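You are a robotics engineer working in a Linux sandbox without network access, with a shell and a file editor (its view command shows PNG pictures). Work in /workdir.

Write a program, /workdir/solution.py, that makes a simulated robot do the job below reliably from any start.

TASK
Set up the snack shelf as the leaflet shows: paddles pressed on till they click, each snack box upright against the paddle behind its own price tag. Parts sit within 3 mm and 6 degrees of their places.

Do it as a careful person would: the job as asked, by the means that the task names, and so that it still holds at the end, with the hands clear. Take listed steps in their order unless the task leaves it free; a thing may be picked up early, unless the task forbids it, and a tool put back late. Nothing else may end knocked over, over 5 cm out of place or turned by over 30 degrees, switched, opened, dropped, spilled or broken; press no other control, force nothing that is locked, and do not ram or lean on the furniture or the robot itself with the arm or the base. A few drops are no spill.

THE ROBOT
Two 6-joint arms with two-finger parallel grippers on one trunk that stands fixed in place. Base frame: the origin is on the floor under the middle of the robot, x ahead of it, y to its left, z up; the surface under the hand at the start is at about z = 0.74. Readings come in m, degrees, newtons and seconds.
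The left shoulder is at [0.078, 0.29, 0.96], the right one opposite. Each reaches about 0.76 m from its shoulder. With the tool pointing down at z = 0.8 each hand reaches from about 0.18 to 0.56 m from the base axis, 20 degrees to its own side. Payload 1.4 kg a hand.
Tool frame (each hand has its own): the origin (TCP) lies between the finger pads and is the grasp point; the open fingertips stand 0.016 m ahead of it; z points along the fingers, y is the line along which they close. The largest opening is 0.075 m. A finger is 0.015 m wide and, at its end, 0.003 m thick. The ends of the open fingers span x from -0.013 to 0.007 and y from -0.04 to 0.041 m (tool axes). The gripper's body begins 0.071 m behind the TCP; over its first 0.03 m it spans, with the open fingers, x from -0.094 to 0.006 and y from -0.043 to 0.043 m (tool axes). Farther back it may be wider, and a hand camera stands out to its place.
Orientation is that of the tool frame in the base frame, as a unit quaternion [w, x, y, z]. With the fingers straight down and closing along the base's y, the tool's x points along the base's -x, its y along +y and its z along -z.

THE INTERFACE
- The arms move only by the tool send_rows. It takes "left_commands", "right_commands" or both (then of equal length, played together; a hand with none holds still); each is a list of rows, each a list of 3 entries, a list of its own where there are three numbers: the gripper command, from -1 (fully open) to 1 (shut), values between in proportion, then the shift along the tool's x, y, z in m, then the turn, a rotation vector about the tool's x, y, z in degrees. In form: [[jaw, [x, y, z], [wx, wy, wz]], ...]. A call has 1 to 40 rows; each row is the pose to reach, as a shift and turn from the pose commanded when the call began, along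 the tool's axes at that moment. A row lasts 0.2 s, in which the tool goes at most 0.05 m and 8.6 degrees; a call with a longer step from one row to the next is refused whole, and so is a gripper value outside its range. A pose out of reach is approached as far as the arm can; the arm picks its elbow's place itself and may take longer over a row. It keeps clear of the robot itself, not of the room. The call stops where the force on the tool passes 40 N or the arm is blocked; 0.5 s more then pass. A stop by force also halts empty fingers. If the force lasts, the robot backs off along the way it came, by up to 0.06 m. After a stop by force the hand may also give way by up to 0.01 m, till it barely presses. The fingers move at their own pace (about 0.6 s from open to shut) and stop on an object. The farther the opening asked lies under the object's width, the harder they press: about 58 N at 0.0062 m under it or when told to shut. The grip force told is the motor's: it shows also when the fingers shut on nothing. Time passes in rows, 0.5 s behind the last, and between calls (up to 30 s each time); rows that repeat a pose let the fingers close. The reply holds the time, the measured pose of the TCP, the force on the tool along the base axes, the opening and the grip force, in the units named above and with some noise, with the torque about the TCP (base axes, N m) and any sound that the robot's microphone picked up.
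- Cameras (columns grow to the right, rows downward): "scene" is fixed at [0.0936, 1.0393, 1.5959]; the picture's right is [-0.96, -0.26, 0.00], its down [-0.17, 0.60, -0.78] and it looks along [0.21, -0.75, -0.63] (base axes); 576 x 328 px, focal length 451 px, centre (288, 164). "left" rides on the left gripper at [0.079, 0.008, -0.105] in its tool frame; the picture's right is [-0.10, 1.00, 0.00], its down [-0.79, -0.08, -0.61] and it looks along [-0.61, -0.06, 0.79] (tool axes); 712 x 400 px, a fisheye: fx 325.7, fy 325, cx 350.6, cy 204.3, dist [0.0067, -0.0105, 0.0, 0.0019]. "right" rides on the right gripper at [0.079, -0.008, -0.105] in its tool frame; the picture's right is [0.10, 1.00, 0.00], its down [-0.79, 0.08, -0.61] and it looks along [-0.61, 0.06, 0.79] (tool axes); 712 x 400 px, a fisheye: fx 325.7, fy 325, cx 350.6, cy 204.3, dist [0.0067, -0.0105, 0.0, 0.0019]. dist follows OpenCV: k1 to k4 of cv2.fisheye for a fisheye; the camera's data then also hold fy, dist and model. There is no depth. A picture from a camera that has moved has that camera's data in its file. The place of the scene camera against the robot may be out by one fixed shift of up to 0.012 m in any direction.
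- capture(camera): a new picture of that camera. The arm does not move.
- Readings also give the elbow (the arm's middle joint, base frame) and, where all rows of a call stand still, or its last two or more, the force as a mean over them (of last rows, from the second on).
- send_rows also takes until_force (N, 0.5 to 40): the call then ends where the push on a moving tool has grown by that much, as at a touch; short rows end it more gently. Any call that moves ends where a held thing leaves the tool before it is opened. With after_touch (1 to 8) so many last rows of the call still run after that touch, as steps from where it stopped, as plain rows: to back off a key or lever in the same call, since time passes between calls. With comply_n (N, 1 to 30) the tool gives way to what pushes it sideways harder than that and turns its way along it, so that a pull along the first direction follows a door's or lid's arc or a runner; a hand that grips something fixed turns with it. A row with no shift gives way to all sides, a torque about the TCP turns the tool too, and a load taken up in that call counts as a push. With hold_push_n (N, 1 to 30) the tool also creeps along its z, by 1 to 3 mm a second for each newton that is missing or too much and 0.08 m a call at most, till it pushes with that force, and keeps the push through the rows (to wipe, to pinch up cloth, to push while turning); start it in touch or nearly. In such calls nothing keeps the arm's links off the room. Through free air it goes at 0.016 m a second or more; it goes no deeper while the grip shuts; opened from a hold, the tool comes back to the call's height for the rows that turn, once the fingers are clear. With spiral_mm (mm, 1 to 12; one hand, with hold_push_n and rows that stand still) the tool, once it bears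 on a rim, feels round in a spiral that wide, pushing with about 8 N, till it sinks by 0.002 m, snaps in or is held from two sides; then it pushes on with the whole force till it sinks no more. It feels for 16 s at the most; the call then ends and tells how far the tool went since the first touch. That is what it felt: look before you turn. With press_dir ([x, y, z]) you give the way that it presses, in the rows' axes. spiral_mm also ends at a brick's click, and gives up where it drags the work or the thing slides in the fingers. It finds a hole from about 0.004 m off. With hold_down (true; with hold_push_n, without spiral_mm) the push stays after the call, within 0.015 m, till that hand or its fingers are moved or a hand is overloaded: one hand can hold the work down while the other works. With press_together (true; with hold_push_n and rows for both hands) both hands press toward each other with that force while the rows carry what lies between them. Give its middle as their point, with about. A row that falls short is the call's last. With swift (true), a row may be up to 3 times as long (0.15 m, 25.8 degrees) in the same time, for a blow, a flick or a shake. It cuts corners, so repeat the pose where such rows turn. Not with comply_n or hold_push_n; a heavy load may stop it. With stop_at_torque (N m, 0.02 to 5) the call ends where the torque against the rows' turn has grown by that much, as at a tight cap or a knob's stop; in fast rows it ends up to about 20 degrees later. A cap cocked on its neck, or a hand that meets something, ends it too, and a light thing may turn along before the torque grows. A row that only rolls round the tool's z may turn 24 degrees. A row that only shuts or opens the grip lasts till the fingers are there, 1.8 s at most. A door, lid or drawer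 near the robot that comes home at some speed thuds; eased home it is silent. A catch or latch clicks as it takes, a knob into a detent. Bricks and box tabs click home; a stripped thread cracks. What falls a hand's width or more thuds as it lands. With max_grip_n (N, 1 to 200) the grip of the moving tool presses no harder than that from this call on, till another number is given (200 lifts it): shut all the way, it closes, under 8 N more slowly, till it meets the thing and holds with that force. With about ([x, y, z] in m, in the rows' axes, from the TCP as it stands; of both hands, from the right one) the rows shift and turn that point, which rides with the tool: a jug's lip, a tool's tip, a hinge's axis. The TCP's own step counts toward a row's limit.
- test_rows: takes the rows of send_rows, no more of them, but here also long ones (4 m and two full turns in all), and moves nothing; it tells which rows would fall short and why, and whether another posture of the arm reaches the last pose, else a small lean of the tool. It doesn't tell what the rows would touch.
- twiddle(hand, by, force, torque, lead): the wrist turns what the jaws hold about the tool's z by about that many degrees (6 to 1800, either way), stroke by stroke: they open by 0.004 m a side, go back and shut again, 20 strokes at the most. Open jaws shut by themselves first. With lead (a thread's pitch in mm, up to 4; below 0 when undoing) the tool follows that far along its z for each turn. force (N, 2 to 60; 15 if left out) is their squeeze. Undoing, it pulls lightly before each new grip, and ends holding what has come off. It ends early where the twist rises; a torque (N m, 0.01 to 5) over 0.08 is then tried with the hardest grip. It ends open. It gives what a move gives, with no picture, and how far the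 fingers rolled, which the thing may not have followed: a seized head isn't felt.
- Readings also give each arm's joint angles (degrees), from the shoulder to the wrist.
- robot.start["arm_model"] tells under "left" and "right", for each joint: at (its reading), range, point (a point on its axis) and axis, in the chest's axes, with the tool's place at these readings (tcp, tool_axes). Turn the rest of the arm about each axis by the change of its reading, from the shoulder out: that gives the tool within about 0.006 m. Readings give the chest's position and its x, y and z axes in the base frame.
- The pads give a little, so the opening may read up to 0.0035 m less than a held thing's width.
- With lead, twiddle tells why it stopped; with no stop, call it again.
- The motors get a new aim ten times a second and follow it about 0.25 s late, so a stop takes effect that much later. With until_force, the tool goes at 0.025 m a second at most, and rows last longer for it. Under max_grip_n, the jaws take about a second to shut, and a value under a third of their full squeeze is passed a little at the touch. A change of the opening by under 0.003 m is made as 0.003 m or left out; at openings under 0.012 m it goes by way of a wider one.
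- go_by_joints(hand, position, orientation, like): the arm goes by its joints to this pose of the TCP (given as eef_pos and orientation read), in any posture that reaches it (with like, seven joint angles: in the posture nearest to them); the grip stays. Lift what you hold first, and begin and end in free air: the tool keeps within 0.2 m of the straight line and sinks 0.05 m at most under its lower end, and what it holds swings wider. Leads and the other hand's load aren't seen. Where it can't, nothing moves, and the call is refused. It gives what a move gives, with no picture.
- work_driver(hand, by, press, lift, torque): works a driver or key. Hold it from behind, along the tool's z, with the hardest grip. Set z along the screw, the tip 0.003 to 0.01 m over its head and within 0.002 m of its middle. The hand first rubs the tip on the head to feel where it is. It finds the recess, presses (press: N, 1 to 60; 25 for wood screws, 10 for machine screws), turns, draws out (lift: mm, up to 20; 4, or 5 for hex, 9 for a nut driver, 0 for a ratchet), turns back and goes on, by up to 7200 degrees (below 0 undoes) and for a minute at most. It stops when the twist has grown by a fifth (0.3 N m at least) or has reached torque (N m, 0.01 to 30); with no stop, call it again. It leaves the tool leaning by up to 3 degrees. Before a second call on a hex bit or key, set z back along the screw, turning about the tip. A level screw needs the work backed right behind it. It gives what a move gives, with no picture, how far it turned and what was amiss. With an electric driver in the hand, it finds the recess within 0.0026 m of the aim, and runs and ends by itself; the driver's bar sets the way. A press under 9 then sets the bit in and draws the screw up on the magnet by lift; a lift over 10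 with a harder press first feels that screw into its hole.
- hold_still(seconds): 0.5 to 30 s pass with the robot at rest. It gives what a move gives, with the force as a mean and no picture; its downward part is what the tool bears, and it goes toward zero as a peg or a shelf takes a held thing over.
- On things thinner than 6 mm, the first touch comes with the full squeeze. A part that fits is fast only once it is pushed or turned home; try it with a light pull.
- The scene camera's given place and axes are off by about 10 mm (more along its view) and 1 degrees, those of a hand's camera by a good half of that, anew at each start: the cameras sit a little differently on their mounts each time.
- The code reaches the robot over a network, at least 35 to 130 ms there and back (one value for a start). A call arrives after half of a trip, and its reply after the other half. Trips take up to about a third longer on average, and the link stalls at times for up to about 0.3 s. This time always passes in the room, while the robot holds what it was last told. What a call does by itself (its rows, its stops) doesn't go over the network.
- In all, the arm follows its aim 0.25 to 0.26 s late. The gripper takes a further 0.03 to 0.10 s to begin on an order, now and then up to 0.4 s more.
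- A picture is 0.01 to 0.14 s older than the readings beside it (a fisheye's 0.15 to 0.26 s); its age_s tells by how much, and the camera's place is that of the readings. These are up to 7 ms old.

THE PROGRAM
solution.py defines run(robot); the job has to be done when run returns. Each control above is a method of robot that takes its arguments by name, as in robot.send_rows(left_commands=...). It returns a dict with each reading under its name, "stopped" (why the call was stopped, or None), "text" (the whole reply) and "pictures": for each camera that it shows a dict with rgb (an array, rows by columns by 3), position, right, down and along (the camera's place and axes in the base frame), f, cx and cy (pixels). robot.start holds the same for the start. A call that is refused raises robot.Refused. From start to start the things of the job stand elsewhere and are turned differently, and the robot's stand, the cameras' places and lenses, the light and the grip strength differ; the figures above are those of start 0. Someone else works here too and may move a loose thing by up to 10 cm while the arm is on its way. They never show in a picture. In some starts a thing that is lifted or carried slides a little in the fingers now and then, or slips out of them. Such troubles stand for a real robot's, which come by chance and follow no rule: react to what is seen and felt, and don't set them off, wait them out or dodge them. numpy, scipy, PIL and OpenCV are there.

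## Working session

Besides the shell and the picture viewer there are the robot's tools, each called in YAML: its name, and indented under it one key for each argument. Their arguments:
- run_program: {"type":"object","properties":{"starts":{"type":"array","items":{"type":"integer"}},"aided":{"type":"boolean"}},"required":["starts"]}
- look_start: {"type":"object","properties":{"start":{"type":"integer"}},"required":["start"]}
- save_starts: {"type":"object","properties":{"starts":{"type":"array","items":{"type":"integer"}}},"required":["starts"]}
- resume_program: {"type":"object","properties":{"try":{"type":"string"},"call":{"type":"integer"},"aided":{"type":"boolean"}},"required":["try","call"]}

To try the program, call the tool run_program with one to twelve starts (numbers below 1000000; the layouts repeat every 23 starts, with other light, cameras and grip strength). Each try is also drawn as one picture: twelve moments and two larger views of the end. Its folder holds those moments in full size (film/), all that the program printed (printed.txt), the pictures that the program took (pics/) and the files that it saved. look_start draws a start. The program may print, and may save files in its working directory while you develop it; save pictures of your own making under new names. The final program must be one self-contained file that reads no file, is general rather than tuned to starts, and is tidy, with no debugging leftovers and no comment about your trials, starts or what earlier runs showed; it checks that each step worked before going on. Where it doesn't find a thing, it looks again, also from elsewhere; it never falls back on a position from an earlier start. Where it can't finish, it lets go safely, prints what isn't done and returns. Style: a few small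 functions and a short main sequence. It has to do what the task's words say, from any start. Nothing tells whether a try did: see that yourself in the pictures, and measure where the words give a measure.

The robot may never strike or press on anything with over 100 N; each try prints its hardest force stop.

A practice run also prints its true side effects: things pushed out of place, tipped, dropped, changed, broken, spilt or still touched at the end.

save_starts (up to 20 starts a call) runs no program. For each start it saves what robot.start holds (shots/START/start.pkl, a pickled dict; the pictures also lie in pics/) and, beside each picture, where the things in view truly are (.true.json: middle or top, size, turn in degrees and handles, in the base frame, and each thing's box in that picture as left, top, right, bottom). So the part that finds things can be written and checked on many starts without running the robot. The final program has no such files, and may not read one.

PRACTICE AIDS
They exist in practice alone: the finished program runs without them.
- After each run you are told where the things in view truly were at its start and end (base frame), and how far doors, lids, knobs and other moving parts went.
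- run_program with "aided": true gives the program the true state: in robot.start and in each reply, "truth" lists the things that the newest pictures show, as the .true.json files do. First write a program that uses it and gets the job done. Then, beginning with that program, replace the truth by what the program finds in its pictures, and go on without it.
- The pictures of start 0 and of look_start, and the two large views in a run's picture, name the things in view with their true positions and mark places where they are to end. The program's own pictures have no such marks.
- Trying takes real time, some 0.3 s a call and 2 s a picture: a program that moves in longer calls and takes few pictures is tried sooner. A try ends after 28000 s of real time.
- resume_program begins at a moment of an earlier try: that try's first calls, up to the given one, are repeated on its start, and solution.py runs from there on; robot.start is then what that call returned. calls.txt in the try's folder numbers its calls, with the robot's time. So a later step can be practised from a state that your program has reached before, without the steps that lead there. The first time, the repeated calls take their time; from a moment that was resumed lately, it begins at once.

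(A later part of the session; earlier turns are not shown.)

```bash
cd /workdir; cat src/a_geo.py src/b_shape.py
```

```text
"""Sets up the snack shelf: tracks, paddles, dividers, price tags and boxes, in the leaflet's order.

Lengths are in mm and angles in degrees. The world frame is the base frame raised to the table top.
A thing's own frame has its origin under its middle, x along its width and y toward its back.
"""
import contextlib
import copy
import itertools

import cv2
import numpy as np
from scipy.spatial.transform import Rotation

inv, norm = np.linalg.inv, np.linalg.norm
TABLE = 740
SIDE = {'left': 1, 'right': -1}


# ---------------------------------------------------------------- poses

def move(x=0, y=0, z=0):
    x, y, z = np.broadcast_arrays(x, y, z)
    M = np.tile(np.eye(4), x.shape + (1, 1))
    M[..., :3, 3] = np.stack([x, y, z], -1)
    return M


def turn(axis, angle):
    a = np.radians(angle)
    i, j = (axis + 1) % 3, (axis + 2) % 3
    M = np.tile(np.eye(4), np.shape(a) + (1, 1))
    M[..., i, i] = M[..., j, j] = np.cos(a)
    M[..., j, i], M[..., i, j] = np.sin(a), -np.sin(a)
    return M


def pose_of(step):
    """The pose that a step (shift, rotation vector) stands for."""
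    step = np.asarray(step, float)
    M = move(*np.moveaxis(step[..., :3], -1, 0))
    M[..., :3, :3] = Rotation.from_rotvec(np.radians(step[..., 3:])).as_matrix()
    return M


def step_of(M):
    return np.concatenate([M[..., :3, 3], np.degrees(Rotation.from_matrix(M[..., :3, :3]).as_rotvec())], -1)


def carry(M, points):
    return points @ np.swapaxes(M[..., :3, :3], -1, -2) + M[..., None, :3, 3]


def flat(x, y, yaw):
    return move(x, y) @ turn(2, yaw)


def yaw_of(M):
    return np.degrees(np.arctan2(M[..., 1, 0], M[..., 0, 0]))


def unit(v):
    return v / (norm(v, axis=-1, keepdims=True) + 1e-12)


def ramp(value, low, high):
    return np.clip((value - low) / (high - low), 0, 1)


def grid(*axes):
    return np.array(list(itertools.product(*axes)), float)


# ---------------------------------------------------------------- kinematics

LOW, HIGH = np.array([-143, -83, 7, -83, 7, -113]), np.array([168, 113, 170, 83, 173, 113])
DOWN = turn(1, 180)


def links(side, q):
    """The frames of shoulder, elbow, wrist and tool at joint angles q."""
    q = np.moveaxis(q, -1, 0)
    shoulder = move(60, 300 * side, 220) @ turn(2, -side * q[0]) @ move(20) @ turn(1, q[1])
    elbow = shoulder @ move(z=264) @ turn(1, q[2] - 90)
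    wrist = elbow @ move(245, 0, 60) @ turn(1, q[3] - 90)
    tool = wrist @ move(z=-74) @ turn(0, side * (q[4] - 90)) @ turn(2, side * q[5]) @ move(-44, 0, -166.3) @ DOWN
    return shoulder, elbow, wrist, tool


def forward(side, q):
    return links(side, q)[3]


def backward(side, M):
    """Joint angles for the tool pose M; out of reach the arm comes out stretched."""
    x, z = M[..., :3, 0], M[..., :3, 2]
    centre = M[..., :3, 3] - 166.3 * z - 44 * x - [60, 300 * side, 220]
    out = unit(centre * [1, 1, 0])
    across = np.cross([0, 0, 1], out)
    dip = np.arctan2((z * out).sum(-1), z[..., 2]) % (2 * np.pi)
    axis = out * np.cos(dip)[..., None] - np.sin(dip)[..., None] * [0, 0, 1]
    swing = np.arcsin(np.clip((z * across).sum(-1), -1, 1))
    roll = np.arctan2((x * np.cross(z, axis)).sum(-1), (x * axis).sum(-1))
    r, h = (centre * out).sum(-1) - 20 - 74 * np.sin(dip), centre[..., 2] - 74 * np.cos(dip)
    upper, fore = 264, np.hypot(245, 60)
    bend = np.arccos(np.clip((r * r + h * h - upper ** 2 - fore ** 2) / (2 * upper * fore), -1, 1))
    shoulder = np.arctan2(r, h) - np.arctan2(fore * np.sin(bend), upper + fore * np.cos(bend))
    elbow = bend + np.arctan2(60, 245)
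    heading = np.arctan2(out[..., 1], out[..., 0])
    return np.degrees(np.stack([-side * heading, shoulder, elbow, dip - shoulder - elbow,
                                np.pi / 2 + side * swing, -side * roll], -1))


def room(q):
    """Degrees left to the nearest joint limit or to the stretched arm."""
    return np.minimum(np.minimum(q - LOW, HIGH - q).min(-1), q[..., 2] - 28)


def tool_at(point, yaw=0, pitch=0):
    """The tool at point, leaning by pitch from straight down toward the heading yaw."""
    return move(*point) @ turn(2, yaw) @ turn(1, -pitch) @ DOWN


def hand_balls(side, opening):
    """Balls (centre, radius) that stand for the fingers, the gripper, the wrist and the camera, in the tool frame."""
    edges = np.array([[(7, 0, 16, 0), (7, 0, -57, 0)], [(7, 3, 16, 0), (7, 23, -57, 0)], [(-3, 0, 16, 0), (-47, 0, -33, 0)],
                      [(-3, 3, 16, 0), (-47, 12, -33, 0)], [(2, 0, 16, 0), (-30, 0, -57, 0)], [(-47, 5, -33, 0), (-88, 8, -57, 0)]])
    along = np.array([0, .08, .16, .25, .35, .47, .62, .8, 1])[:, None, None]
    finger = (edges[:, 0] + along * (edges[:, 1] - edges[:, 0])).reshape(-1, 4) + [0, opening / 2, 0, 0]
    body = grid((-82, -63, -44, -25, -6), (-31, -10, 10, 31), [-70], [13])
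    others = [(-44, 0, -105, 36), (-44, 0, -166, 55), (85, 8 * side, -114, 18), (55, 4 * side, -110, 10), (25, 0, -105, 12)]
    return np.vstack([finger, finger * [1, -1, 1, 1], body, others])


# ---------------------------------------------------------------- what the things look like

NONE, BARE, DARK, LIGHT, BLACK, GREY, WHITE, WOOD, ORANGE, YELLOW, RED, GREEN = range(12)


def rect(a0, a1, b0, b1):
    return [(a0, b0), (a1, b0), (a1, b1), (a0, b1)]


def arc(a, b, radius, angles):
    return [(a + radius * np.cos(t), b + radius * np.sin(t)) for t in np.radians(angles)]


def prism(outline, low, high, colour, axis=2, crease=0., rounding=.5):
    """Edges as (start, end, one face's normal, the other's, (colour, weight as a crease, rounding))."""
    corners = np.array(outline, float)
    sides = np.roll(corners, -1, 0) - corners
    normals = np.insert(unit(sides[:, ::-1] * [1, -1]), axis, 0, 1)
    up, look, edges = np.eye(3)[axis], (colour, crease, rounding), []
    for i, (a, b) in enumerate(zip(np.insert(corners, axis, 0, 1), np.insert(corners + sides, axis, 0, 1))):
        edges += [(a + up * low, b + up * low, normals[i], -up, look),
                  (a + up * high, b + up * high, normals[i], up, look),
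                  (a + up * low, a + up * high, normals[i], normals[i - 1], look)]
    return edges


def block(box, colour, **more):
    return prism(rect(*box[:4]), *box[4:], colour, **more)


def mark(outline, level, colour, axis=2, side=1):
    """The outline of a hole or a print on a face."""
    return [(a, b, out, np.eye(3)[axis] * side, (colour, -1, 0))
            for a, b, out, _, _ in prism(outline, level, level, colour, axis)[::3]]


class Shape:
    """Solid boxes, and points along the edges that a camera can see."""

    def __init__(self, boxes, edges, spacing=2.5, like=None):
        self.boxes = np.array(boxes, float).reshape(-1, 3, 2)
        self.corners = np.array([grid(*box) for box in self.boxes])
        edges = np.array(edges, float)
        counts = np.maximum(1, norm(edges[:, 1] - edges[:, 0], axis=1) // spacing).astype(int)
        self.counts = counts = like.counts if like else counts
        start, end, first, second, look = np.repeat(edges, counts, 0).transpose(1, 0, 2)
        points = start + (end - start) * np.concatenate([(np.arange(n) + .5) / n for n in counts])[:, None]
        a, b, c = [depth_in(points + .2 * way, self.boxes).max(1) > 0
                   for way in (first - second, second - first, first + second)]
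        self.real = real = like.real if like else (look[:, 1] < 0) | ~((a | b) & ~c | a & b)
        self.points, self.along = points[real], unit(end - start)[real]
        self.first, self.second = first[real], second[real]
        self.colour, self.crease, self.rounding = look[real, 0].astype(int), look[real, 1], look[real, 2]

    def outline(self, eye, pick=slice(None)):
        """Edge points as seen from eye: where they are, the way out of the thing, weight and colour."""
        points, first, second, crease = self.points[pick], self.first[pick], self.second[pick], self.crease[pick]
        sight = unit(eye[..., None, :] - points)
        one, two, painted = (sight * first).sum(-1), (sight * second).sum(-1), crease < 0
        corner = np.where(painted[:, None], first, first + second)
        out = unit(np.cross(self.along[pick], sight))
        out *= np.sign((out * corner).sum(-1, keepdims=True))
        rim = (one * two < 0) & ~painted
        weight = np.where(painted, two > .25, np.where(rim, 1, (one > 0) * crease))
        points = points + self.rounding[pick, None] * np.where(rim[..., None], out - corner, -.3 * corner)
        return points, out, weight, self.colour[pick] * (rim | painted)


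def depth_in(points, boxes):
    """How deep each point lies in each box; negative outside."""
    return np.minimum(points[..., None, :] - boxes[..., 0], boxes[..., 1] - points[..., None, :]).min(-1)


LANES, GUIDES = (-90, 0, 90), (-45, 45)
DIM = dict(
    shelf=dict(W=136.85,Y0=-94,Y1=93.8,H=70,sw=25.64,s0=-89.53,s1=-84.53,zr=30,yr=-79.8,zs=39.9,zf=12.5,ws=133.8,wy=89.6,go=5.22,gy=82.7,gz=49,fy=-72.4,fz=33.4,lw=12.1,l0=11.9,l1=26.9,pr=4.2,pz=15,yf=-57,yb=35,zb=2.4),
    track=dict(w=21,y0=-80,y1=80,h=13.5,tw=10.3,t0=59.5,t1=69,H=30,r=.6,hr=4.9,hf=-62.2,hb=30.4,l0=10.75,l1=13.27,ly0=-78,ly1=50.6,rt=1),
    paddle=dict(w=27,y0=-13,y1=-8.7,H=75,sw=16.5,y2=13,sh=24,r=1,z0=0,ow=10.5,o0=-2.5,o1=6.5),
    divider=dict(t=1.5,l=84,H=62,R=14,r=.5),
    leaflet=dict(w=212,d=162,H=281,z=2,y=0),
    tag=dict(w=25,d=2,H=34,r=.5), box=dict(w=33,d=18,H=95,r=.7), block=dict(w=34,d=48,H=14,r=1), rack=dict(w=35,d=60,H=20,r=1,h=4,i=42))
def G(d): return type('G',(),d)


def shelf_shape(d, **k):
    g=G(d); W=g.W
    boxes = [(-W,W,g.Y0,g.Y1,g.zb,g.zf),(-W,W,g.Y0,g.yr,g.zb,g.zr),(-W,W,g.wy,g.Y1,g.zb,g.H),(-W,-g.ws,g.yr,g.wy,g.zb,g.zs),(g.ws,W,g.yr,g.wy,g.zb,g.zs)]
    edges = [edge for box in boxes for edge in block(box, NONE)]
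    for x in GUIDES:
        for box in (x-g.go,x+g.go,g.gy,g.wy,g.zf,g.gz),(x-g.go,x+g.go,g.yr,g.fy,g.zf,g.fz):
            boxes.append(box)
            edges += [edge for edge in block(box, DARK, rounding=0) if edge[0][0] == edge[1][0]]
    for x in LANES:
        edges += mark(rect(x-g.sw,x+g.sw,g.s0,g.s1), g.zr, DARK)
        edges += mark(rect(x-g.lw,x+g.lw,g.l0,g.l1), g.Y0, LIGHT, 1, -1)
        for y in g.yf, g.yb:
            edges += prism(arc(x, y, g.pr, range(0, 360, 45)), g.zf, g.pz, NONE, rounding=0)
    return Shape(boxes, edges, **k)


def track_shape(d, **k):
    g=G(d); body, tongue = (-g.w,g.w,g.y0,g.y1,0,g.h),(-g.tw,g.tw,g.t0,g.t1,g.h-1,g.H)
    edges = block(body, DARK, rounding=g.r) + block(tongue, ORANGE, rounding=g.rt)
    for y in g.hf, g.hb:
        edges += mark(arc(0, y, g.hr, range(0, 360, 36)), g.h, DARK)
    edges += mark(rect(g.l0,g.l1,g.ly0,g.ly1), g.h, LIGHT) + mark(rect(-g.l1,-g.l0,g.ly0,g.ly1), g.h, LIGHT)
    return Shape([body, tongue], edges, **k)


def paddle_shape(d, **k):
    g=G(d); plate, socket = (-g.w,g.w,g.y0,g.y1,g.z0,g.H),(-g.sw,g.sw,g.y1-1,g.y2,0,g.sh)
    edges = block(plate, WHITE, rounding=g.r) + block(socket, WHITE, crease=.5, rounding=g.r)
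    return Shape([plate, socket], edges, **k)


def divider_shape(d, **k):
    g=G(d); outline = [(-g.l,0),(g.l,0)] + arc(g.l-g.R,g.H-g.R,g.R,(0,30,60,90)) + arc(g.R-g.l,g.H-g.R,g.R,(90,120,150,180))
    return Shape([(-g.t,g.t,-g.l,g.l,0,g.H-8),(-g.t,g.t,-g.l+8,g.l-8,0,g.H)], prism(outline,-g.t,g.t,WHITE,0,rounding=g.r), **k)


def leaflet_shape(d, **k):
    g=G(d); lean = move(0, g.y, g.z) @ turn(0, np.degrees(np.arctan2(g.H, g.d)))
    edges = [(*carry(lean, np.array([a, b])), lean[:3, :3] @ out, lean[:3, :3] @ face, look)
             for a, b, out, face, look in mark(rect(-g.w, g.w, 0, np.hypot(g.d, g.H)), 0, WHITE)]
    return Shape([(-g.w, g.w, g.d * t, g.d + 10, 0, g.H * t) for t in np.linspace(.04, 1, 9)], edges, 6, **k)


def rack_shape(d, **k):
    g=G(d); boxes = [(-g.w,g.w,-g.d,g.d,0,g.h),(-g.w,g.w,-g.d,-g.i,0,g.H),(-g.w,g.w,g.i,g.d,0,g.H)]
    return Shape(boxes, [edge for box in boxes for edge in block(box, WOOD, rounding=g.r)], **k)


def plain_shape(d, colour, crease, **k):
    g=G(d); box = (-g.w,g.w,-g.d,g.d,0,g.H)
    return Shape([box], block(box, colour, crease=crease, rounding=g.r), **k)


def grips(axis, width, points, spare, cost=0):
    """Ways to close on this width along an axis of a thing, from all sides: (tool pose, width, opening, cost)."""
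    across = [turn(2, 90), np.eye(4), turn(0, 90)][axis]
    return [(move(*point) @ across @ turn(2, flip) @ turn(1, tilt) @ move(-2, 0, -8), width, min(75, width + spare), cost)
            for point in points for flip in (0, 180) for tilt in np.arange(0, 360, 7.5)]


class Kind:
    """A kind of thing: its shape, the ways it rests with the colour at some heights, and the ways to grip it."""

    def __init__(self, name, shape, rests, ways=(), force=0, turns=(0,)):
        self.name, self.shape, self.rests, self.force, self.turns = name, shape, rests, force, turn(2, turns)
        if ways:
            self.grips, self.widths, self.openings, self.costs = map(np.array, zip(*ways))


UPRIGHT, FACE_DOWN = np.eye(4), move(0, 37.5, 13) @ turn(0, 90)
COLOURS = {'yellow': YELLOW, 'red': RED, 'green': GREEN}
SHELF = Kind('shelf', shelf_shape(DIM['shelf']), [(UPRIGHT, {8: GREY})])
LEAFLET = Kind('leaflet', leaflet_shape(DIM['leaflet']), [(UPRIGHT, {8: WHITE})])
RACK = Kind('rack', rack_shape(DIM['rack']), [(UPRIGHT, {3: WOOD, 18: WOOD})], turns=(0, 180))
BLOCK = Kind('tag block', plain_shape(DIM['block'], WOOD, 0), [(UPRIGHT, {12: WOOD})], turns=(0, 180))
HOLDERS = RACK, BLOCK
TRACK = Kind('track', track_shape(DIM['track']), [(UPRIGHT, {10: BLACK, 24: ORANGE})],
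             [way for y in (-60, -35, -12, 12, 35, 60) for way in grips(0, 42, [(0, y, 11)], 18, (y / 50) ** 2)]
             + grips(1, 9, [(0, 64, 25)], 14, 4), 200)
PADDLE = Kind('paddle', paddle_shape(DIM['paddle']), [(UPRIGHT, {12: WHITE, 40: WHITE, 66: WHITE}), (FACE_DOWN, {3: WHITE, 20: WHITE})],
              grips(0, 54, [(0, -11, 40), (0, -11, 58)], 18) + grips(0, 54, [(0, -11, 66)], 9, 1.5) + grips(1, 4, [(0, -11, 58)], 20)
              + grips(0, 33, [(0, 3, 12)], 16, .5) + grips(2, 24, [(0, 4, 12)], 20, 1), 200)
DIVIDER = Kind('divider', divider_shape(DIM['divider']), [(move(z=4), {38: WHITE, 58: WHITE})],
               [way for y in (-60, -30, 0, 30, 60) for way in grips(0, 3, [(0, y, 46)], 20, (y / 45) ** 2)], 200, (0, 180))
TAGS = [Kind(name + ' tag', plain_shape(DIM['tag'], colour, 0), [(move(z=4), {22: colour, 33: colour})],
             grips(1, 4, [(0, 0, 29)], 16) + grips(0, 50, [(0, 0, 29)], 18, .5), 30, (0, 180)) for name, colour in COLOURS.items()]
BOXES = [Kind(name + ' box', plain_shape(DIM['box'], colour, .5), [(UPRIGHT, {60: colour, 90: colour})],
              grips(0, 66, [(0, 0, 74)], 9) + grips(1, 36, [(0, 0, 87)], 16, 1), 10, (0, 180)) for name, colour in COLOURS.items()]
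```

```bash
cd /workdir; cat src/c_see.py src/d_world.py
```

```text
# ---------------------------------------------------------------- pictures

class Picture:
    """A hand camera's picture, with the arm's readings at that moment."""

    def __init__(self, arm, shot):
        self.arm, self.q, self.aim, self.gap = arm, arm.q, arm.aim, arm.gap
        self.focal, self.centre = np.array([shot['f'], shot['fy']]), np.array([shot['cx'], shot['cy']])
        self.dist, self.rgb = shot['dist'], shot['rgb']
        self.forget()

    def forget(self):
        rows, columns = np.indices(self.rgb.shape[:2])
        self.frame = np.hypot(columns - self.centre[0], rows - self.centre[1]) < 337
        self.frame[:4] = self.frame[-4:] = False
        self.maps, self.free = {}, self.frame & self.beside_hand()

    def camera(self, change=None):
        return self.arm.pose(change, self) @ self.arm.mount(change)

    def project(self, points):
        radius = np.hypot(points[..., 0], points[..., 1]) + 1e-9
        angle = np.arctan2(radius, points[..., 2])
        bent = angle * np.polyval([*self.dist[::-1], 1], angle * angle)
        return points[..., :2] * (bent / radius)[..., None] * self.focal + self.centre

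    def beside_hand(self):
        half, view = self.gap / 2, inv(self.arm.mount())
        parts = [[(7, 0, 16), (7, 3, 16), (-3, 0, 16), (7, 0, -20), (7, 10.5, -20), (-35, 0, -20)],
                 [(7, 0, -20), (7, 10.5, -20), (-35, 0, -20), (7, 0, -57), (7, 25, -57), (-80, 0, -57)],
                 grid((-90, 8), (-half, 25), (-55, -72))]
        return self.outside([carry(view, (np.array(part) + [0, half, 0]) * [1, side, 1]) for part in parts for side in (-1, 1)])

    def outside(self, hulls):
        """The pixels beside the convex bodies with these corners, given in the camera's frame."""
        mask = np.ones(self.rgb.shape[:2], np.uint8)
        for corners in hulls:
            dense = np.linspace(corners[:, None], corners[None], 5).reshape(-1, 3)
            if (dense[:, 2] > 0).any():
                cv2.fillConvexPoly(mask, cv2.convexHull(self.project(dense[dense[:, 2] > 0]).astype(np.int32)), 0)
        return cv2.erode(mask, np.ones((7, 7))) > 0

    def cached(self, key, make):
        if key not in self.maps:
            self.maps[key] = make()
        return self.maps[key]

    def smooth(self):
        return self.cached('smooth', lambda: cv2.GaussianBlur(self.rgb.astype(np.float32), (0, 0), .6))

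    def edges(self, blur):
        """Edge strength and direction (as a doubled angle), spread over blur pixels."""
        def sharp():
            image = np.log(cv2.GaussianBlur(self.rgb.astype(np.float32), (0, 0), 1) + 25)
            x, y = cv2.Sobel(image, -1, 1, 0, scale=1 / 8), cv2.Sobel(image, -1, 0, 1, scale=1 / 8)
            xx, yy, xy = (x * x).mean(2), (y * y).mean(2), (x * y).mean(2)
            size = np.maximum(np.sqrt(xx + yy) - .004, 0)
            return np.dstack([xx - yy, 2 * xy]) * (size / (size + .015) / (xx + yy + 1e-9) * self.free)[..., None]
        return self.cached(('edges', blur), lambda: (cv2.GaussianBlur(self.cached('sharp', sharp), (0, 0), blur)
                                                     * max(1, blur / 1.5)).astype(np.float16))

    def colours(self):
        """For each pixel and each colour of the job, how well it fits, from 0 to 255."""
        def make():
            red, green, blue = np.moveaxis(np.log(cv2.GaussianBlur(self.smooth(), (0, 0), .7) + 12) - self.arm.table_colour, -1, 0)
            light, warm, leafy = (red + green + blue) / 3, red - blue, green - (red + blue) / 2
            hue, vivid = np.degrees(np.arctan2(leafy, warm)), np.hypot(warm, 3 * leafy)
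            bare, pale = ramp(warm + .03 * light, .08, .02) * ramp(vivid, .3, .15), light + 2.2 * (warm - .12)
            glare = ramp(self.smooth()[..., 2], 246, 253)
            bare, plain = bare * (1 - glare), (1 - bare) * (1 - glare) * ramp(vivid, .48, .34)
            fits = [0 * light, bare, ramp(light, .3, -2.2), ramp(light, -2.2, .3), plain * ramp(light, -.4, -1.1),
                    plain * ramp(light, -1.4, -.8) * ramp(pale, .3, -.05), plain * ramp(pale, -.7, 0),
                    ramp(vivid, .28, .45) * ramp(vivid, .9, .7) * ramp(abs(hue - 4), 10, 4),
                    ramp(vivid, .6, 1.5) * ramp(abs(hue - 4), 14, 7), ramp(vivid, .4, 1.1) * ramp(abs(hue - 16), 10, 5),
                    ramp(vivid, .2, .9) * ramp(abs(hue + 18), 18, 8), ramp(vivid, .3, .9) * ramp(abs(hue - 55), 42, 28)]
            return (np.dstack(fits) * 255).astype(np.uint8)
        return self.cached('colours', make)

    def at(self, pixels):
        height, width = self.free.shape
        pixels = np.rint(pixels).astype(int)
        return pixels[..., 1].clip(0, height - 1), pixels[..., 0].clip(0, width - 1)

    def lines(self, M, points, along, out):
        """Pixels of edge points, the outward normals there, and the pixels per mm of edge."""
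        pixels, ahead, aside = [self.project(carry(M, p)) for p in (points, points + .1 * along, points + .1 * out)]
        normal = unit(ahead - pixels)[..., ::-1] * [-1, 1]
        return pixels, normal * np.sign(((aside - pixels) * normal).sum(-1, keepdims=True)), norm(ahead - pixels, axis=-1) * 10

    def response(self, pixels, normal, colour, blur):
        """How much the picture looks like the edges drawn at these pixels."""
        field, x, y = self.edges(blur)[self.at(pixels)], normal[..., 0], normal[..., 1]
        inner, outer = [self.colours()[(*self.at(pixels + side * (blur + .5) * normal), colour)] / 255 for side in (-1, 1)]
        return field[..., 0] * (x * x - y * y) + field[..., 1] * 2 * x * y + np.clip(inner - outer, -.4, .6)

    def nearest_edges(self, pixels, normal, colour, spread):
        """Offset to the nearest fitting edge along each normal, and its strength."""
        offsets = np.arange(-int(5 * spread + 5), int(5 * spread + 5) + 1) / 2
        probes = pixels[:, None] + normal[:, None] * offsets[:, None]
        rows = [(probes + normal[:, None, ::-1] * [k, -k]).astype(np.float32) for k in (-1.5, 0, 1.5)]
        profile = sum(cv2.remap(self.smooth(), row, None, cv2.INTER_CUBIC) for row in rows) / 3
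        slope = np.sqrt(((profile[:, 2:] - profile[:, :-2]) ** 2).mean(-1))
        tint = self.colours()[(*self.at(probes), colour[:, None])] / 255
        a, b, c, offsets = slope[:, :-2], slope[:, 1:-1], slope[:, 2:], offsets[2:-2]
        strength = np.maximum(b - 1.5, 0) * (b >= a) * (b > c) * (tint[:, :-4] - tint[:, 4:] > -.02)
        strength /= strength + 4
        best = np.arange(len(b)), (strength * np.exp(-.5 * (offsets / spread) ** 2)).argmax(1)
        a, b, c = a[best], b[best], c[best]
        return offsets[best[1]] + .25 * (a - c) / np.minimum(a - 2 * b + c, -1e-6) * (strength[best] > 0), strength[best]


def hidden(points, eye, solids):
    """Which points lie behind one of the solids (pairs of pose and boxes), seen from eye."""
    views = inv(np.array([pose for pose, boxes in solids for _ in boxes]))
    boxes = np.concatenate([boxes for _, boxes in solids])[:, None]
    start = carry(views, points)
    rate = 1 / (carry(views, eye[None]) - start + 1e-9)
    a, b = (boxes[..., 0] + .3 - start) * rate, (boxes[..., 1] - .3 - start) * rate
    enter, leave = np.minimum(a, b).max(-1), np.maximum(a, b).min(-1)
    return ((enter < leave) & (leave > 0) & (enter < 1)).any(0)


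class Fit:
    """Fits a shape's pose in the camera's frame to the edges of a picture, from a guess and its covariance."""

    def __init__(self, picture, shape, guess, doubt, others=(), seed=0):
        self.picture, self.shape, self.guess, self.doubt, self.others = picture, shape, guess, doubt, list(others)
        self.pose, self.support, self.amount, self.spread, self.surprise = guess, 0, 0, 0, 0
        if self.choose_points():
            self.spread = np.sqrt(np.median(((self.slopes() @ doubt) * self.slopes()).sum(1)))
            if self.spread > 1:
                self.pose = guess @ pose_of(self.scatter(np.random.default_rng(seed)))
            if self.choose_points():
                self.polish()

    def choose_points(self):
        picture, shape, eye = self.picture, self.shape, inv(self.pose)[:3, 3]
        points, out, weight, colour = shape.outline(eye)
        pixels, _, scale = picture.lines(self.pose, points, shape.along, out)
        before_hand = (carry(picture.arm.mount() @ self.pose, points)[:, 0] > 10) & picture.frame[picture.at(pixels)]
        seen = np.flatnonzero((weight > 0) & (picture.free[picture.at(pixels)] | before_hand))
        if len(seen):
            seen = seen[~hidden(carry(self.pose, shape.points[seen]), np.zeros(3), [(self.pose, shape.boxes)] + self.others)]
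        self.seen, self.edge, self.colour = seen, (points[seen], shape.along[seen], out[seen]), colour[seen]
        self.weight = (weight * np.minimum(1, scale / 1.6))[seen]
        return self.weight.sum() > 8

    def slopes(self):
        """How far each edge point moves along its normal, for each component of a step."""
        pixels, normal, _ = self.picture.lines(self.pose, *self.edge)
        moved = self.picture.project(carry(self.pose @ pose_of(np.eye(6) * .01), self.edge[0]))
        return ((moved - pixels) * normal).sum(-1).T * 100

    def scatter(self, rng):
        """The best step among ever closer random trials."""
        mean, scatter = np.zeros(6), self.doubt * 2
        few = rng.permutation(len(self.seen))[:150]
        _, normal, _ = self.picture.lines(self.pose, *[part[few] for part in self.edge])
        for blur in np.repeat([b for b in (8, 4, 2, 1) if b < 1.1 * self.spread], 3):
            steps = rng.multivariate_normal(mean, scatter, 250)
            pixels = self.picture.project(carry(self.guess @ pose_of(steps), self.edge[0][few]))
            merit = self.picture.response(pixels, normal, self.colour[few], blur) @ self.weight[few]
            merit -= .3 * (steps @ inv(self.doubt) * steps).sum(1)
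            best = steps[np.argsort(-merit)[:25]]
            mean, scatter = best.mean(0), np.cov(best.T) * 1.3 + scatter * .12
        return mean

    def polish(self):
        for spread in 2, 1.5, 1, 1:
            pixels, normal, _ = self.picture.lines(self.pose, *self.edge)
            offset, strength = self.picture.nearest_edges(pixels, normal, self.colour, spread)
            slopes, so_far, step = self.slopes(), step_of(inv(self.guess) @ self.pose), np.zeros(6)
            for _ in range(4):
                weight = self.weight * strength / (1 + ((offset - slopes @ step) / (.7 * spread)) ** 2) ** 2
                self.sureness, pull = slopes.T @ (slopes * weight[:, None]), slopes.T @ (weight * offset)
                step = np.linalg.solve(self.sureness + inv(self.doubt), pull - inv(self.doubt) @ so_far)
            self.pose, self.pull = self.pose @ pose_of(step), pull - self.sureness @ step
        self.matched = (strength > .1) & (abs(offset - slopes @ step) < 1)
        self.amount = self.weight.sum()
        self.support = self.weight @ self.matched / self.amount
        self.surprise = np.sqrt((so_far + step) @ inv(self.doubt) @ (so_far + step))


# ---------------------------------------------------------------- where things are

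# An arm's errors: joint offsets, their drift, sag under gravity, give under the motors' push, base shift, camera mount.
OFFSET, DRIFT, SAG, GIVE, BASE, MOUNT = np.split(np.arange(31), [6, 12, 16, 22, 25])
USUAL = np.r_[np.zeros(12), 0, -.2, 1.4, 1, -.4, -.1, -.1, -.1, -.1, -.1, np.zeros(9)]
WANDER = np.array([.12, .15, .15, .2, .2, .2])
SPREAD = np.r_[2, 2.5, 2.5, 3, 3, 3, WANDER, .1, .15, .5, .8, [.12] * 6, 4, 4, 2, 5, 5, 9, .7, .7, .7]
ON_TABLE = np.array([1, 1, 0, 0, 0, 1])
MODEL_ERROR = np.diag([.15, .15, .15, .1, .1, .1]) ** 2


class World:
    """One Kalman filter over both arms' errors and the poses of all things."""

    def __init__(self):
        self.members, self.doubt = [], np.zeros((0, 0))

    @property
    def things(self):
        return [member for member in self.members if isinstance(member, Thing) and member.located()]

    def enrol(self, member, spread):
        member.slots = len(self.doubt) + np.arange(len(spread))
        self.members.append(member)
        self.doubt = np.pad(self.doubt, (0, len(spread)))
        self.unsettle(member.slots, np.diag(spread) ** 2)

    def unsettle(self, slots, doubt):
        self.doubt[slots] = self.doubt[:, slots] = 0
        self.doubt[np.ix_(slots, slots)] = doubt

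    def state(self):
        return self.doubt.copy(), [(member, dict(vars(member))) for member in self.members]

    def restore(self, state):
        self.doubt = state[0].copy()
        for member, values in state[1]:
            vars(member).update(values)

    def fade(self, slots, kept, spread):
        self.doubt[slots] *= kept[:, None]
        self.doubt[:, slots] *= kept
        self.doubt[slots, slots] += (1 - kept ** 2) * spread ** 2

    def view(self, picture, thing):
        """The thing in the camera's frame, and how that changes with the filter's state."""
        slots = np.unique(np.r_[picture.arm.slots, thing.chain()])
        change = np.vstack([np.zeros(len(self.doubt)), np.eye(len(self.doubt))[slots] * .01])
        poses = inv(picture.camera(change)) @ thing.pose(change)
        slopes = np.zeros((6, len(self.doubt)))
        slopes[:, slots] = step_of(inv(poses[0]) @ poses[1:]).T * 100
        return poses[0], slopes

    def solids(self, frame, but):
        return [(frame @ thing.pose(), thing.shape.boxes) for thing in self.things if thing is not but]

    def fit(self, picture, thing, tries=1):
        guess, slopes = self.view(picture, thing)
        doubt, others, fits = slopes @ self.doubt @ slopes.T + MODEL_ERROR, self.solids(inv(picture.camera()), thing), []
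        while not fits or len(fits) < tries and fits[-1].spread > 2 and fits[-1].support < .85:
            fits.append(Fit(picture, thing.shape, guess, doubt, others, len(fits)))
        return max(fits, key=lambda fit: fit.support)

    def learn(self, picture, thing, fit):
        soften = inv(np.eye(6) + fit.sureness @ MODEL_ERROR)
        sureness, pull, done = soften @ fit.sureness, soften @ fit.pull, np.zeros(len(self.doubt))
        for _ in range(2):
            now, slopes = self.view(picture, thing)
            gain = self.doubt @ slopes.T @ inv(np.eye(6) + sureness @ slopes @ self.doubt @ slopes.T)
            change = gain @ (pull - sureness @ (step_of(inv(fit.pose) @ now) - slopes @ done))
            for member in self.members:
                member.shift((change - done)[member.slots])
            done = change
        self.doubt -= gain @ sureness @ slopes @ self.doubt
        self.doubt = (self.doubt + self.doubt.T) / 2

    def measure(self, picture, thing, least=.55, tries=3):
        """Corrects the estimates by what the picture shows of the thing, if the fit is good."""
        fit = self.fit(picture, thing, tries)
        fit.good = fit.support > least and fit.surprise < 6
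        if fit.good:
            self.learn(picture, thing, fit)
        return fit


class Thing:
    """A shape at a pose that is kept relative to its bearer: the table (None), another thing or an arm."""

    def __init__(self, world, kind, bearer=None):
        self.world, self.kind, self.shape, self.local, self.bearer = world, kind, kind.shape, np.eye(4), bearer
        self.known, self.latched = False, False
        world.enrol(self, np.zeros(6))

    def located(self):
        return self.known and (not isinstance(self.bearer, Thing) or self.bearer.located())

    def pose(self, change=None):
        local = self.local if change is None else self.local @ pose_of(change[..., self.slots])
        return local if self.bearer is None else self.bearer.pose(change) @ local

    def chain(self):
        return self.slots if self.bearer is None else np.r_[self.slots, self.bearer.chain()]

    def shift(self, step):
        self.local = self.local @ pose_of(step)

    def put(self, bearer, local, spread):
        """Starts the estimate anew."""
        self.bearer, self.local = bearer, local
        self.world.unsettle(self.slots, 0)
        self.loosen(spread)

    def loosen(self, spread):
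        """Adds doubt along the bearer's axes: about the TCP when in a hand, else about the thing's own origin."""
        axes = inv(self.local) @ (np.eye(4) if isinstance(self.bearer, Linkage) else move(*self.local[:3, 3]))
        slopes = step_of(axes @ pose_of(np.eye(6) * .01) @ inv(axes)).T * 100 * spread
        self.world.doubt[np.ix_(self.slots, self.slots)] += slopes @ slopes.T


class Linkage:
    """An arm's readings and what is known of their errors."""

    def __init__(self, world, name, start):
        self.world, self.name, self.side, self.errors = world, name, SIDE[name], USUAL.copy()
        world.enrol(self, SPREAD)
        self.read(start)
        self.aim, self.table_colour = self.q, None
        shot = start['pictures'][name]
        camera = move(*np.array(shot['position']) * 1000 - [0, 0, TABLE])
        camera[:3, :3] = Rotation.from_matrix(np.c_[shot['right'], shot['down'], shot['along']]).as_matrix()
        self.bracket = inv(forward(self.side, self.q)) @ camera

    def read(self, reply):
        """Takes the joint angles, sharpened by the finer reading of the tool's pose."""
        tool = move(*np.array(reply[self.name + '_eef_pos']) * 1000 - [0, 0, TABLE])
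        tool[:3, :3] = Rotation.from_quat(np.roll(reply[self.name + '_orientation'], -1)).as_matrix()
        q, trust = np.delete(reply[self.name + '_joint angles'], 2), np.repeat([.3, .6], 3)
        back = inv(forward(self.side, q))
        slopes = step_of(back @ forward(self.side, q + np.eye(6) * .01)) * 100 * trust
        self.q = q + np.linalg.solve(slopes @ slopes.T + np.eye(6), slopes @ (trust * step_of(back @ tool)))
        self.gap = reply[self.name + '_finger_gap'] * 1000

    def misreading(self, q, errors):
        """What to add to joint readings to get the true angles."""
        upper, fore, dip = np.radians(np.moveaxis(np.cumsum(q[..., 1:4], -1), -1, 0))
        wrist = 1.6 * np.sin(dip)
        elbow = wrist + 5.2 * np.sin(fore - .24)
        loads = np.stack([elbow + 8.6 * np.sin(upper), elbow, wrist, .5 * np.cos(dip) * -np.cos(np.radians(q[..., 4]))], -1)
        return errors[..., OFFSET] + errors[..., DRIFT] + (errors[..., SAG] * loads) @ np.eye(6)[1:5]

    def pose(self, change=None, moment=None):
        """The tool's true pose, now or at the moment of a picture."""
        moment, errors = moment or self, self.errors + (0 if change is None else change[..., self.slots])
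        q = moment.q + self.misreading(moment.q, errors) + errors[..., GIVE] * np.clip(moment.aim - moment.q, -2, 2)
        return move(*np.moveaxis(errors[..., BASE], -1, 0)) @ forward(self.side, q)

    def poses_at(self, q):
        return move(*self.errors[BASE]) @ forward(self.side, q + self.misreading(q, self.errors))

    def joints_for(self, tool):
        """The readings at which the tool truly has this pose."""
        true = backward(self.side, move(*-self.errors[BASE]) @ tool)
        rough = true - self.misreading(true - self.errors[OFFSET], self.errors)
        return true - self.misreading(rough, self.errors)

    def mount(self, change=None):
        return self.bracket @ pose_of(self.errors[MOUNT] + (0 if change is None else change[..., self.slots[MOUNT]]))

    def chain(self):
        return self.slots

    def shift(self, step):
        self.errors = self.errors + step

    def drift(self, moved):
        kept = np.full(6, np.exp(-norm(moved) / 30))
        self.errors = self.errors.copy()
        self.errors[DRIFT] *= kept
        self.world.fade(self.slots[DRIFT], kept, WANDER)


def finger_shape(gap):
    outer = [(7, 3.8, 9.2), (6.9, 5.2, 1.2), (7, 7.6, -12.7), (7, 11, -20.8), (6.8, 16.6, -33.8), (6.7, 21.3, -44.8)]
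    inner = [(-2.6, 0, 14.5), (-16.3, .3, 2.2), (-29.5, 1.1, -13.8), (-46.8, 2.3, -32.8)]
    edges = []
    for (line, out), side in itertools.product([(outer, 1), (inner, -1)], (-1, 1)):
        line = (np.array(line) + [0, gap / 2, 0]) * [1, side, 1]
        edges += [(a, b, (0, side * out, 0), (1, 0, 0), (DARK, -1, 0)) for a, b in zip(line, line[1:])]
    return Shape([(0, 0, 0, 0, 0, 0)], edges, spacing=1.2)


def calibrate_camera(world, pictures):
    """Finds the table's colour, and the camera's place from the fingers, which stand out in the pictures' mean."""
    table, seen = grid(range(220, 560, 10), range(-400, 401, 10), [0]), []
    for picture in pictures:
        where = picture.at(picture.project(carry(inv(picture.camera()), table)))
        seen += list(picture.smooth()[where][picture.free[where]])
    seen = np.log(np.array(seen) + 12)
    pictures[0].arm.table_colour = seen[np.argsort(seen[:, 0] - seen[:, 2])[len(seen) // 20:len(seen) // 2]].mean(0)
    mean = copy.copy(pictures[-1])
    mean.rgb, mean.maps = np.mean([picture.rgb for picture in pictures], 0), {}
    mean.free = np.ones_like(mean.free)
    fingers = Thing(world, Kind('fingers', finger_shape(mean.gap), []), mean.arm)
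    world.measure(mean, fingers, .45)
```

```bash
cd /workdir; cat src/e_find.py src/f_arm.py
```

```text
# ---------------------------------------------------------------- finding things

CELL = 4
XS, YS = np.arange(140, 880, CELL), np.arange(-720, 780, CELL)
CELLS = grid(XS, YS, [0])


class Chart:
    """What some pictures show over the table's cells, apart from the things that are known already."""

    def __init__(self, pictures, known=()):
        self.views = []
        for picture in pictures:
            view = inv(picture.camera())
            hulls = [corners for thing in known for corners in carry(view @ thing.pose(), thing.shape.corners)]
            self.views.append((picture, view, picture.free & picture.outside(hulls)))

    def sights(self, points):
        """For each picture, the pixels of the points and how well it shows them."""
        for picture, view, open_ in self.views:
            local = carry(view, points)
            where = picture.at(picture.project(local))
            yield picture, where, open_[where] * ramp(norm(local, axis=-1), 620, 280)

    def evidence(self, height, colour, against=BARE):
        """For each cell, how far the pictures speak for that colour at that height, from -1 to 1."""
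        total, weights = 0, .5
        for picture, where, weight in self.sights(CELLS + [0, 0, height]):
            fits = picture.colours()
            total, weights = total + weight * (fits[(*where, colour)] / 255 - fits[(*where, against)] / 255), weights + weight
        return (total / weights).reshape(len(XS), len(YS)).astype(np.float32)

    def best_pictures(self, thing):
        points = carry(thing.pose(), thing.shape.points[::5])
        shown = [(weight.mean(), picture) for picture, _, weight in self.sights(points)]
        return [picture for weight, picture in sorted(shown, key=lambda pair: -pair[0]) if weight > .08]

    def candidates(self, kind, rest, levels, count):
        """The likeliest poses by colour alone, each with its merit."""
        reach = int(norm(carry(rest, kind.shape.corners)[..., :2], axis=-1).max() + 14) // CELL
        patch, yaws = grid(*[np.arange(-reach, reach + 1) * CELL] * 2, [0]), np.arange(0, 360 / len(kind.turns), 10)
        merit = np.zeros((len(yaws), len(XS), len(YS)), np.float32)
        for height, colour in levels.items():
            evidence = self.evidence(height, colour)
            for k, yaw in enumerate(yaws):
                depth = depth_in(carry(inv(turn(2, yaw) @ rest), patch + [0, 0, height]), kind.shape.boxes).max(1)
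                inside, around = ramp(depth, -3, 0), (depth < -6) & (depth > -14)
                kernel = (inside / inside.sum() - .5 * around / around.sum()).reshape(2 * reach + 1, -1)
                merit[k] += cv2.filter2D(evidence, -1, kernel, borderType=cv2.BORDER_CONSTANT) / len(levels)
        for _ in range(count):
            k, i, j = np.unravel_index(merit.argmax(), merit.shape)
            if merit[k, i, j] > .15:
                yield flat(XS[i], YS[j], yaws[k]) @ rest, merit[k, i, j]
            merit[np.arange(k - 3, k + 4) % len(yaws), max(i - 5, 0):i + 6, max(j - 5, 0):j + 6] = 0


def confirm(world, thing, chart, tries, benefit=0.):
    """Fits the thing to its best pictures; tells how much of its outline they bear out."""
    matched, amount = 15 * benefit, 15
    for picture in chart.best_pictures(thing)[:4]:
        picture.arm.drift(30)
        fit = world.measure(picture, thing, .75 if thing.kind is SHELF else .55, tries)
        matched, amount = matched + fit.support * fit.amount, amount + fit.amount
    return matched / amount


def try_pose(world, thing, pose, chart, tries):
    spread = 12 if thing.kind is SHELF else 6
    thing.put(None, pose, ON_TABLE * [spread, spread, 0, 0, 0, 7] + .1)
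    return confirm(world, thing, chart, tries)


def overlaps(world, thing):
    points = carry(thing.pose(), thing.shape.points)
    return any((depth_in(carry(inv(other.pose()), points), other.shape.boxes).max(1) > 1.5).mean() > .08
               for other in world.things if other.kind not in HOLDERS)


def find(world, things, pictures):
    """Looks for things of one kind in the pictures and enters those that it finds in the world."""
    kind, state, trials = things[0].kind, world.state(), []
    chart = Chart(pictures, [thing for thing in world.things if thing.kind not in HOLDERS and kind not in HOLDERS])
    for rest, levels in kind.rests:
        for pose, merit in chart.candidates(kind, rest, levels, 3 + 3 * len(things)):
            support = try_pose(world, things[0], pose, chart, 1)
            trials.append((support + .4 * merit, support, pose))
            log('   ',kind.name,things[0].pose()[:3,3],round(yaw_of(things[0].pose())),round(merit,2),round(support,2))
            world.restore(state)
    missing = list(things)
    for merit, support, pose in sorted(trials, key=lambda trial: -trial[0]):
        if missing and support > .55 and merit > .75:
            state = world.state()
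            if try_pose(world, missing[0], pose, chart, 3) > .62 and not overlaps(world, missing[0]):
                missing[0].note=(round(merit,2),round(support,2))  # DEV
                missing.pop(0).known = True
            else:
                world.restore(state)
    return not missing


# ---------------------------------------------------------------- keeping clear

TRUNK = (-300, 162, -700, 700, 0, 188)


class Obstacles:
    """Upright columns round boxes; since they reach down to the table, what clears them also does so higher up."""

    def __init__(self, solids):
        frames, halves, tops = [], [], []
        for pose, boxes in solids:
            axis = pose[:3, abs(pose[2, :3]).argmin()]
            frame = flat(*pose[:2, 3], np.degrees(np.arctan2(axis[1], axis[0])))
            for box in boxes:
                corners = carry(inv(frame) @ pose, grid(*box))
                low, high = corners.min(0), corners.max(0)
                frames.append(inv(frame @ move(*(low + high)[:2] / 2)))
                halves.append((high - low)[:2] / 2)
                tops.append(high[2])
        self.frames, self.halves, self.tops = np.array(frames), np.array(halves), np.array(tops)

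    def distance(self, points, pick=slice(None)):
        frames = self.frames[pick]
        aside = abs(np.einsum('...j,kij->...ki', points[..., :2], frames[:, :2, :2], optimize=True) + frames[:, :2, 3]) - self.halves[pick]
        above = points[..., 2:] - self.tops[pick]
        return np.sqrt((np.maximum(aside, 0) ** 2).sum(-1) + np.maximum(above, 0) ** 2) + np.minimum(np.maximum(aside.max(-1), above), 0)

    def clearance(self, poses, balls):
        """The least distance of the balls from the columns and the table, for each pose."""
        points = carry(poses, balls[..., :3])
        middles = points.mean(-2)
        near = (self.distance(middles) < norm(points - middles[..., None, :], axis=-1).max() + 60).any(0)
        apart = self.distance(points, near).min(-1, initial=1000)
        return (np.minimum(apart, points[..., 2] * 1.5 + 2.5) - balls[..., 3]).min(-1)


def solids_round(arm, but):
    """All that the arm must keep clear of: the things, the trunk, and the other arm where it is parked."""
    parked = (0, 340, *sorted((-arm.side * 360, -arm.side * 700)), 0, 500)
    return arm.world.solids(np.eye(4), but) + [(np.eye(4), np.reshape([TRUNK, parked], (-1, 3, 2)))]


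# ---------------------------------------------------------------- moving

# How far the aim has to lead a joint against its friction, when it turns down and when it turns up.
SLACK = np.array([[-.65, -1.7, -1.05, -1, -1.05, -.9], [.65, 1.2, 1.05, .9, 1.05, .9]])
BACK_OFF = np.array([.35, 0, .7, 0, .6, .6])
STIFFNESS = np.radians([80, 80, 80, 10, 10, 10])  # N m for each degree of lead


class Missing(Exception):
    """A thing is not where it was thought to be."""


class Arm(Linkage):
    def __init__(self, robot, world, name):
        super().__init__(world, name, robot.start)
        self.robot, self.slack, self.opening, self.held, self.squeeze = robot, SLACK.copy(), 75, None, 200
        self.lead, self.reply, self.clicked, self.grasp = np.zeros(6), robot.start, False, 0

    def angles(self):
        """The joint readings less what the links give under the motors' push."""
        return self.q + self.errors[GIVE] * np.clip(self.aim - self.q, -2, 2)

    def relax(self):
        self.lead = np.zeros(6)
        self.send([self.angles()] * 2)

    def take_in(self, reply):
        before, self.reply = self.q, reply
        self.clicked |= any(word in str(reply.get('heard')) for word in ('snap', 'click'))
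        self.read(reply)
        self.drift(self.q - before)

    def resume(self, aim):
        """Sets the commanded pose outright, which rows, being relative, cannot do."""
        self.aim = aim.clip(LOW, HIGH)
        tool = forward(self.side, self.aim)
        with contextlib.suppress(self.robot.Refused):
            self.take_in(self.robot.go_by_joints(
                hand=self.name, position=((tool[:3, 3] + [0, 0, TABLE]) / 1000).tolist(),
                orientation=np.roll(Rotation.from_matrix(tool[:3, :3]).as_quat(), 1).tolist(), like=np.insert(self.aim, 2, 0).tolist()))

    def send(self, aims):
        """Runs through these joint aims; tells whether it got to their end."""
        rows = [self.aim]
        for aim in np.clip(aims, LOW, HIGH):
            poses = forward(self.side, np.linspace(rows[-1], aim, 9))
            steps = step_of(inv(poses[:-1]) @ poses[1:]) * 8
            count = int(max(norm(steps[:, :3], axis=1).max() / 46, norm(steps[:, 3:], axis=1).max() / 8)) + 1
            rows += list(np.linspace(rows[-1], aim, count + 1)[1:])
        for first in range(1, len(rows), 40):
            some = np.array(rows[first:first + 40])
            steps = step_of(inv(forward(self.side, self.aim)) @ forward(self.side, some))
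            commands = [[1 - self.opening / 37.5, (step[:3] / 1000).tolist(), step[3:].tolist()] for step in steps]
            self.take_in(self.robot.send_rows(**{self.name + '_commands': commands}, max_grip_n=self.squeeze))
            self.aim = some[-1]
            if self.reply['stopped'] or 'out of reach' in self.reply['text']:
                self.lead = np.zeros(6)
                self.resume(self.q)
                self.check_grip()
                return False
        return True

    def check_grip(self):
        if self.held and self.gap < self.grasp - 1:
            self.grasp = 0
            self.set_fingers(0, self.squeeze)
            self.grasp = self.gap
            if self.gap < 1:
                part, self.held = self.held, None
                raise Missing(part)

    def follow(self, path, push=0):
        """Moves through these joint readings, leading each joint by its friction."""
        aims, last = [], self.angles()
        for q in path:
            lead = np.where(abs(q - last) > .06, np.where(q > last, self.slack[1], self.slack[0]), self.lead)
            aims += [last + lead] * int(abs(lead - self.lead).max() > 1) + [q + lead]
            last, self.lead = np.where(abs(q - last) > .06, q, last), lead
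        return self.send(np.array(aims + aims[-1:]) + push)

    def joints_along(self, tools):
        return self.joints_for(tools).clip(LOW + [1, 2, 16, 1, 1, 1], HIGH - 1.5)

    def slide(self, tool, pace=12):
        """Moves on a straight line, by pace a row."""
        start = self.pose()
        way = step_of(inv(start) @ tool)
        count = int(max(norm(way[:3]), 3 * norm(way[3:])) / pace) + 1
        return self.follow(self.joints_along(start @ pose_of(np.linspace(0 * way, way, count + 1)[1:])))

    def lift(self, height, pace=12):
        return self.slide(move(z=height) @ self.pose(), pace)

    def bringing(self, pose, height=0):
        """The tool's pose at which the held part is at this height over the pose."""
        return move(z=height) @ pose @ inv(self.held.local)

    def balls(self):
        load = carry(self.held.local, self.held.shape.points[::6]) if self.held else np.zeros((0, 3))
        return np.vstack([hand_balls(self.side, max(self.gap, self.opening)), np.pad(load, ((0, 0), (0, 1)))])

    def travel(self, tool):
        """Goes up, across and down, on the lowest way that keeps well clear."""
        start, balls, obstacles, ways = self.pose(), self.balls(), Obstacles(solids_round(self, self.held)), []
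        for extra in (-1000, 0, 25, 50, 80, 120, 170):
            top = max(start[2, 3], tool[2, 3]) + extra
            up, down = [self.joints_along(move(z=np.linspace(0, max(top - end[2, 3], 0), 5)) @ end) for end in (start, tool)]
            across = np.linspace(up[-1], down[-1], 30)
            clear = obstacles.clearance(self.poses_at(across), balls)
            wanted = np.minimum(22, np.minimum(clear[0] + norm(across - across[0], axis=1), clear[-1] + norm(across - across[-1], axis=1)) - 2)
            rise, sink = [*up[1:], up[-1]] * int(top > start[2, 3]), [down[-1], *down[:0:-1]] * int(top > tool[2, 3])
            ways.append((min(0, (clear - wanted).min()) - max(extra, 0) / 100, rise + sink + [down[0]]))
            if (clear > wanted).all():
                break
        return self.follow(max(ways, key=lambda way: way[0])[1])

    def settle(self, tool, height=5):
        """Comes down on the pose with every joint turning one way, and learns from what it misses by."""
        goal, above = self.joints_along(move(z=[0, height]) @ tool)
        way = np.array([1, 1, -1, -1, 1, 1])
        way[[1, 3]] = np.sign(goal - above)[[1, 3]]
        way[2] = np.sign(goal[2] - above[2]) if abs(goal[2] - above[2]) > .15 else -1
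        back = above - way * BACK_OFF
        self.follow([back, back, *np.linspace(back, goal, 5)[1:]])
        self.slack[(way > 0) * 1, range(6)] -= .5 * np.clip(self.angles() - goal, -.6, .6)
        log('   settle', (self.angles() - goal) * 10, self.slack[(way > 0) * 1, range(6)] * 10)

    def lead_for(self, point, force):
        """The lead at which a point that rides with the tool pushes with this force."""
        places = carry(self.poses_at(self.angles() + np.eye(7, 6, -1) * .01) @ inv(self.pose()), point[None])[:, 0]
        return np.degrees((places[1:] - places[0]) @ force) / 10 / STIFFNESS

    def feel_round(self, tool, point):
        """Bears down lightly on the point and feels round the pose in a spiral."""
        angle = np.radians(np.arange(0, 721, 45))
        radius = np.minimum(angle / 1.7, 6) * (angle < angle[-1])
        path = move(radius * np.cos(angle), radius * np.sin(angle)) @ tool
        self.follow(self.joints_along(path), self.lead_for(point, [0, 0, -1.5]))

    def press(self, point, force):
        """Pushes the point straight down and eases off again; tells whether something clicked."""
        forces = [*np.linspace(3, force, 5), *[force] * 3, *np.linspace(force, 3, 5), 2, 2]
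        self.lead = np.zeros(6)
        self.send(self.angles() + np.outer(forces, self.lead_for(point, [0, 0, -1])))
        return self.clicked

    def set_fingers(self, opening, squeeze=200):
        self.opening, self.squeeze = opening, squeeze
        self.send([self.aim] * 3)

    def look(self):
        return Picture(self, self.robot.capture(camera=self.name)['pictures'][self.name])
```

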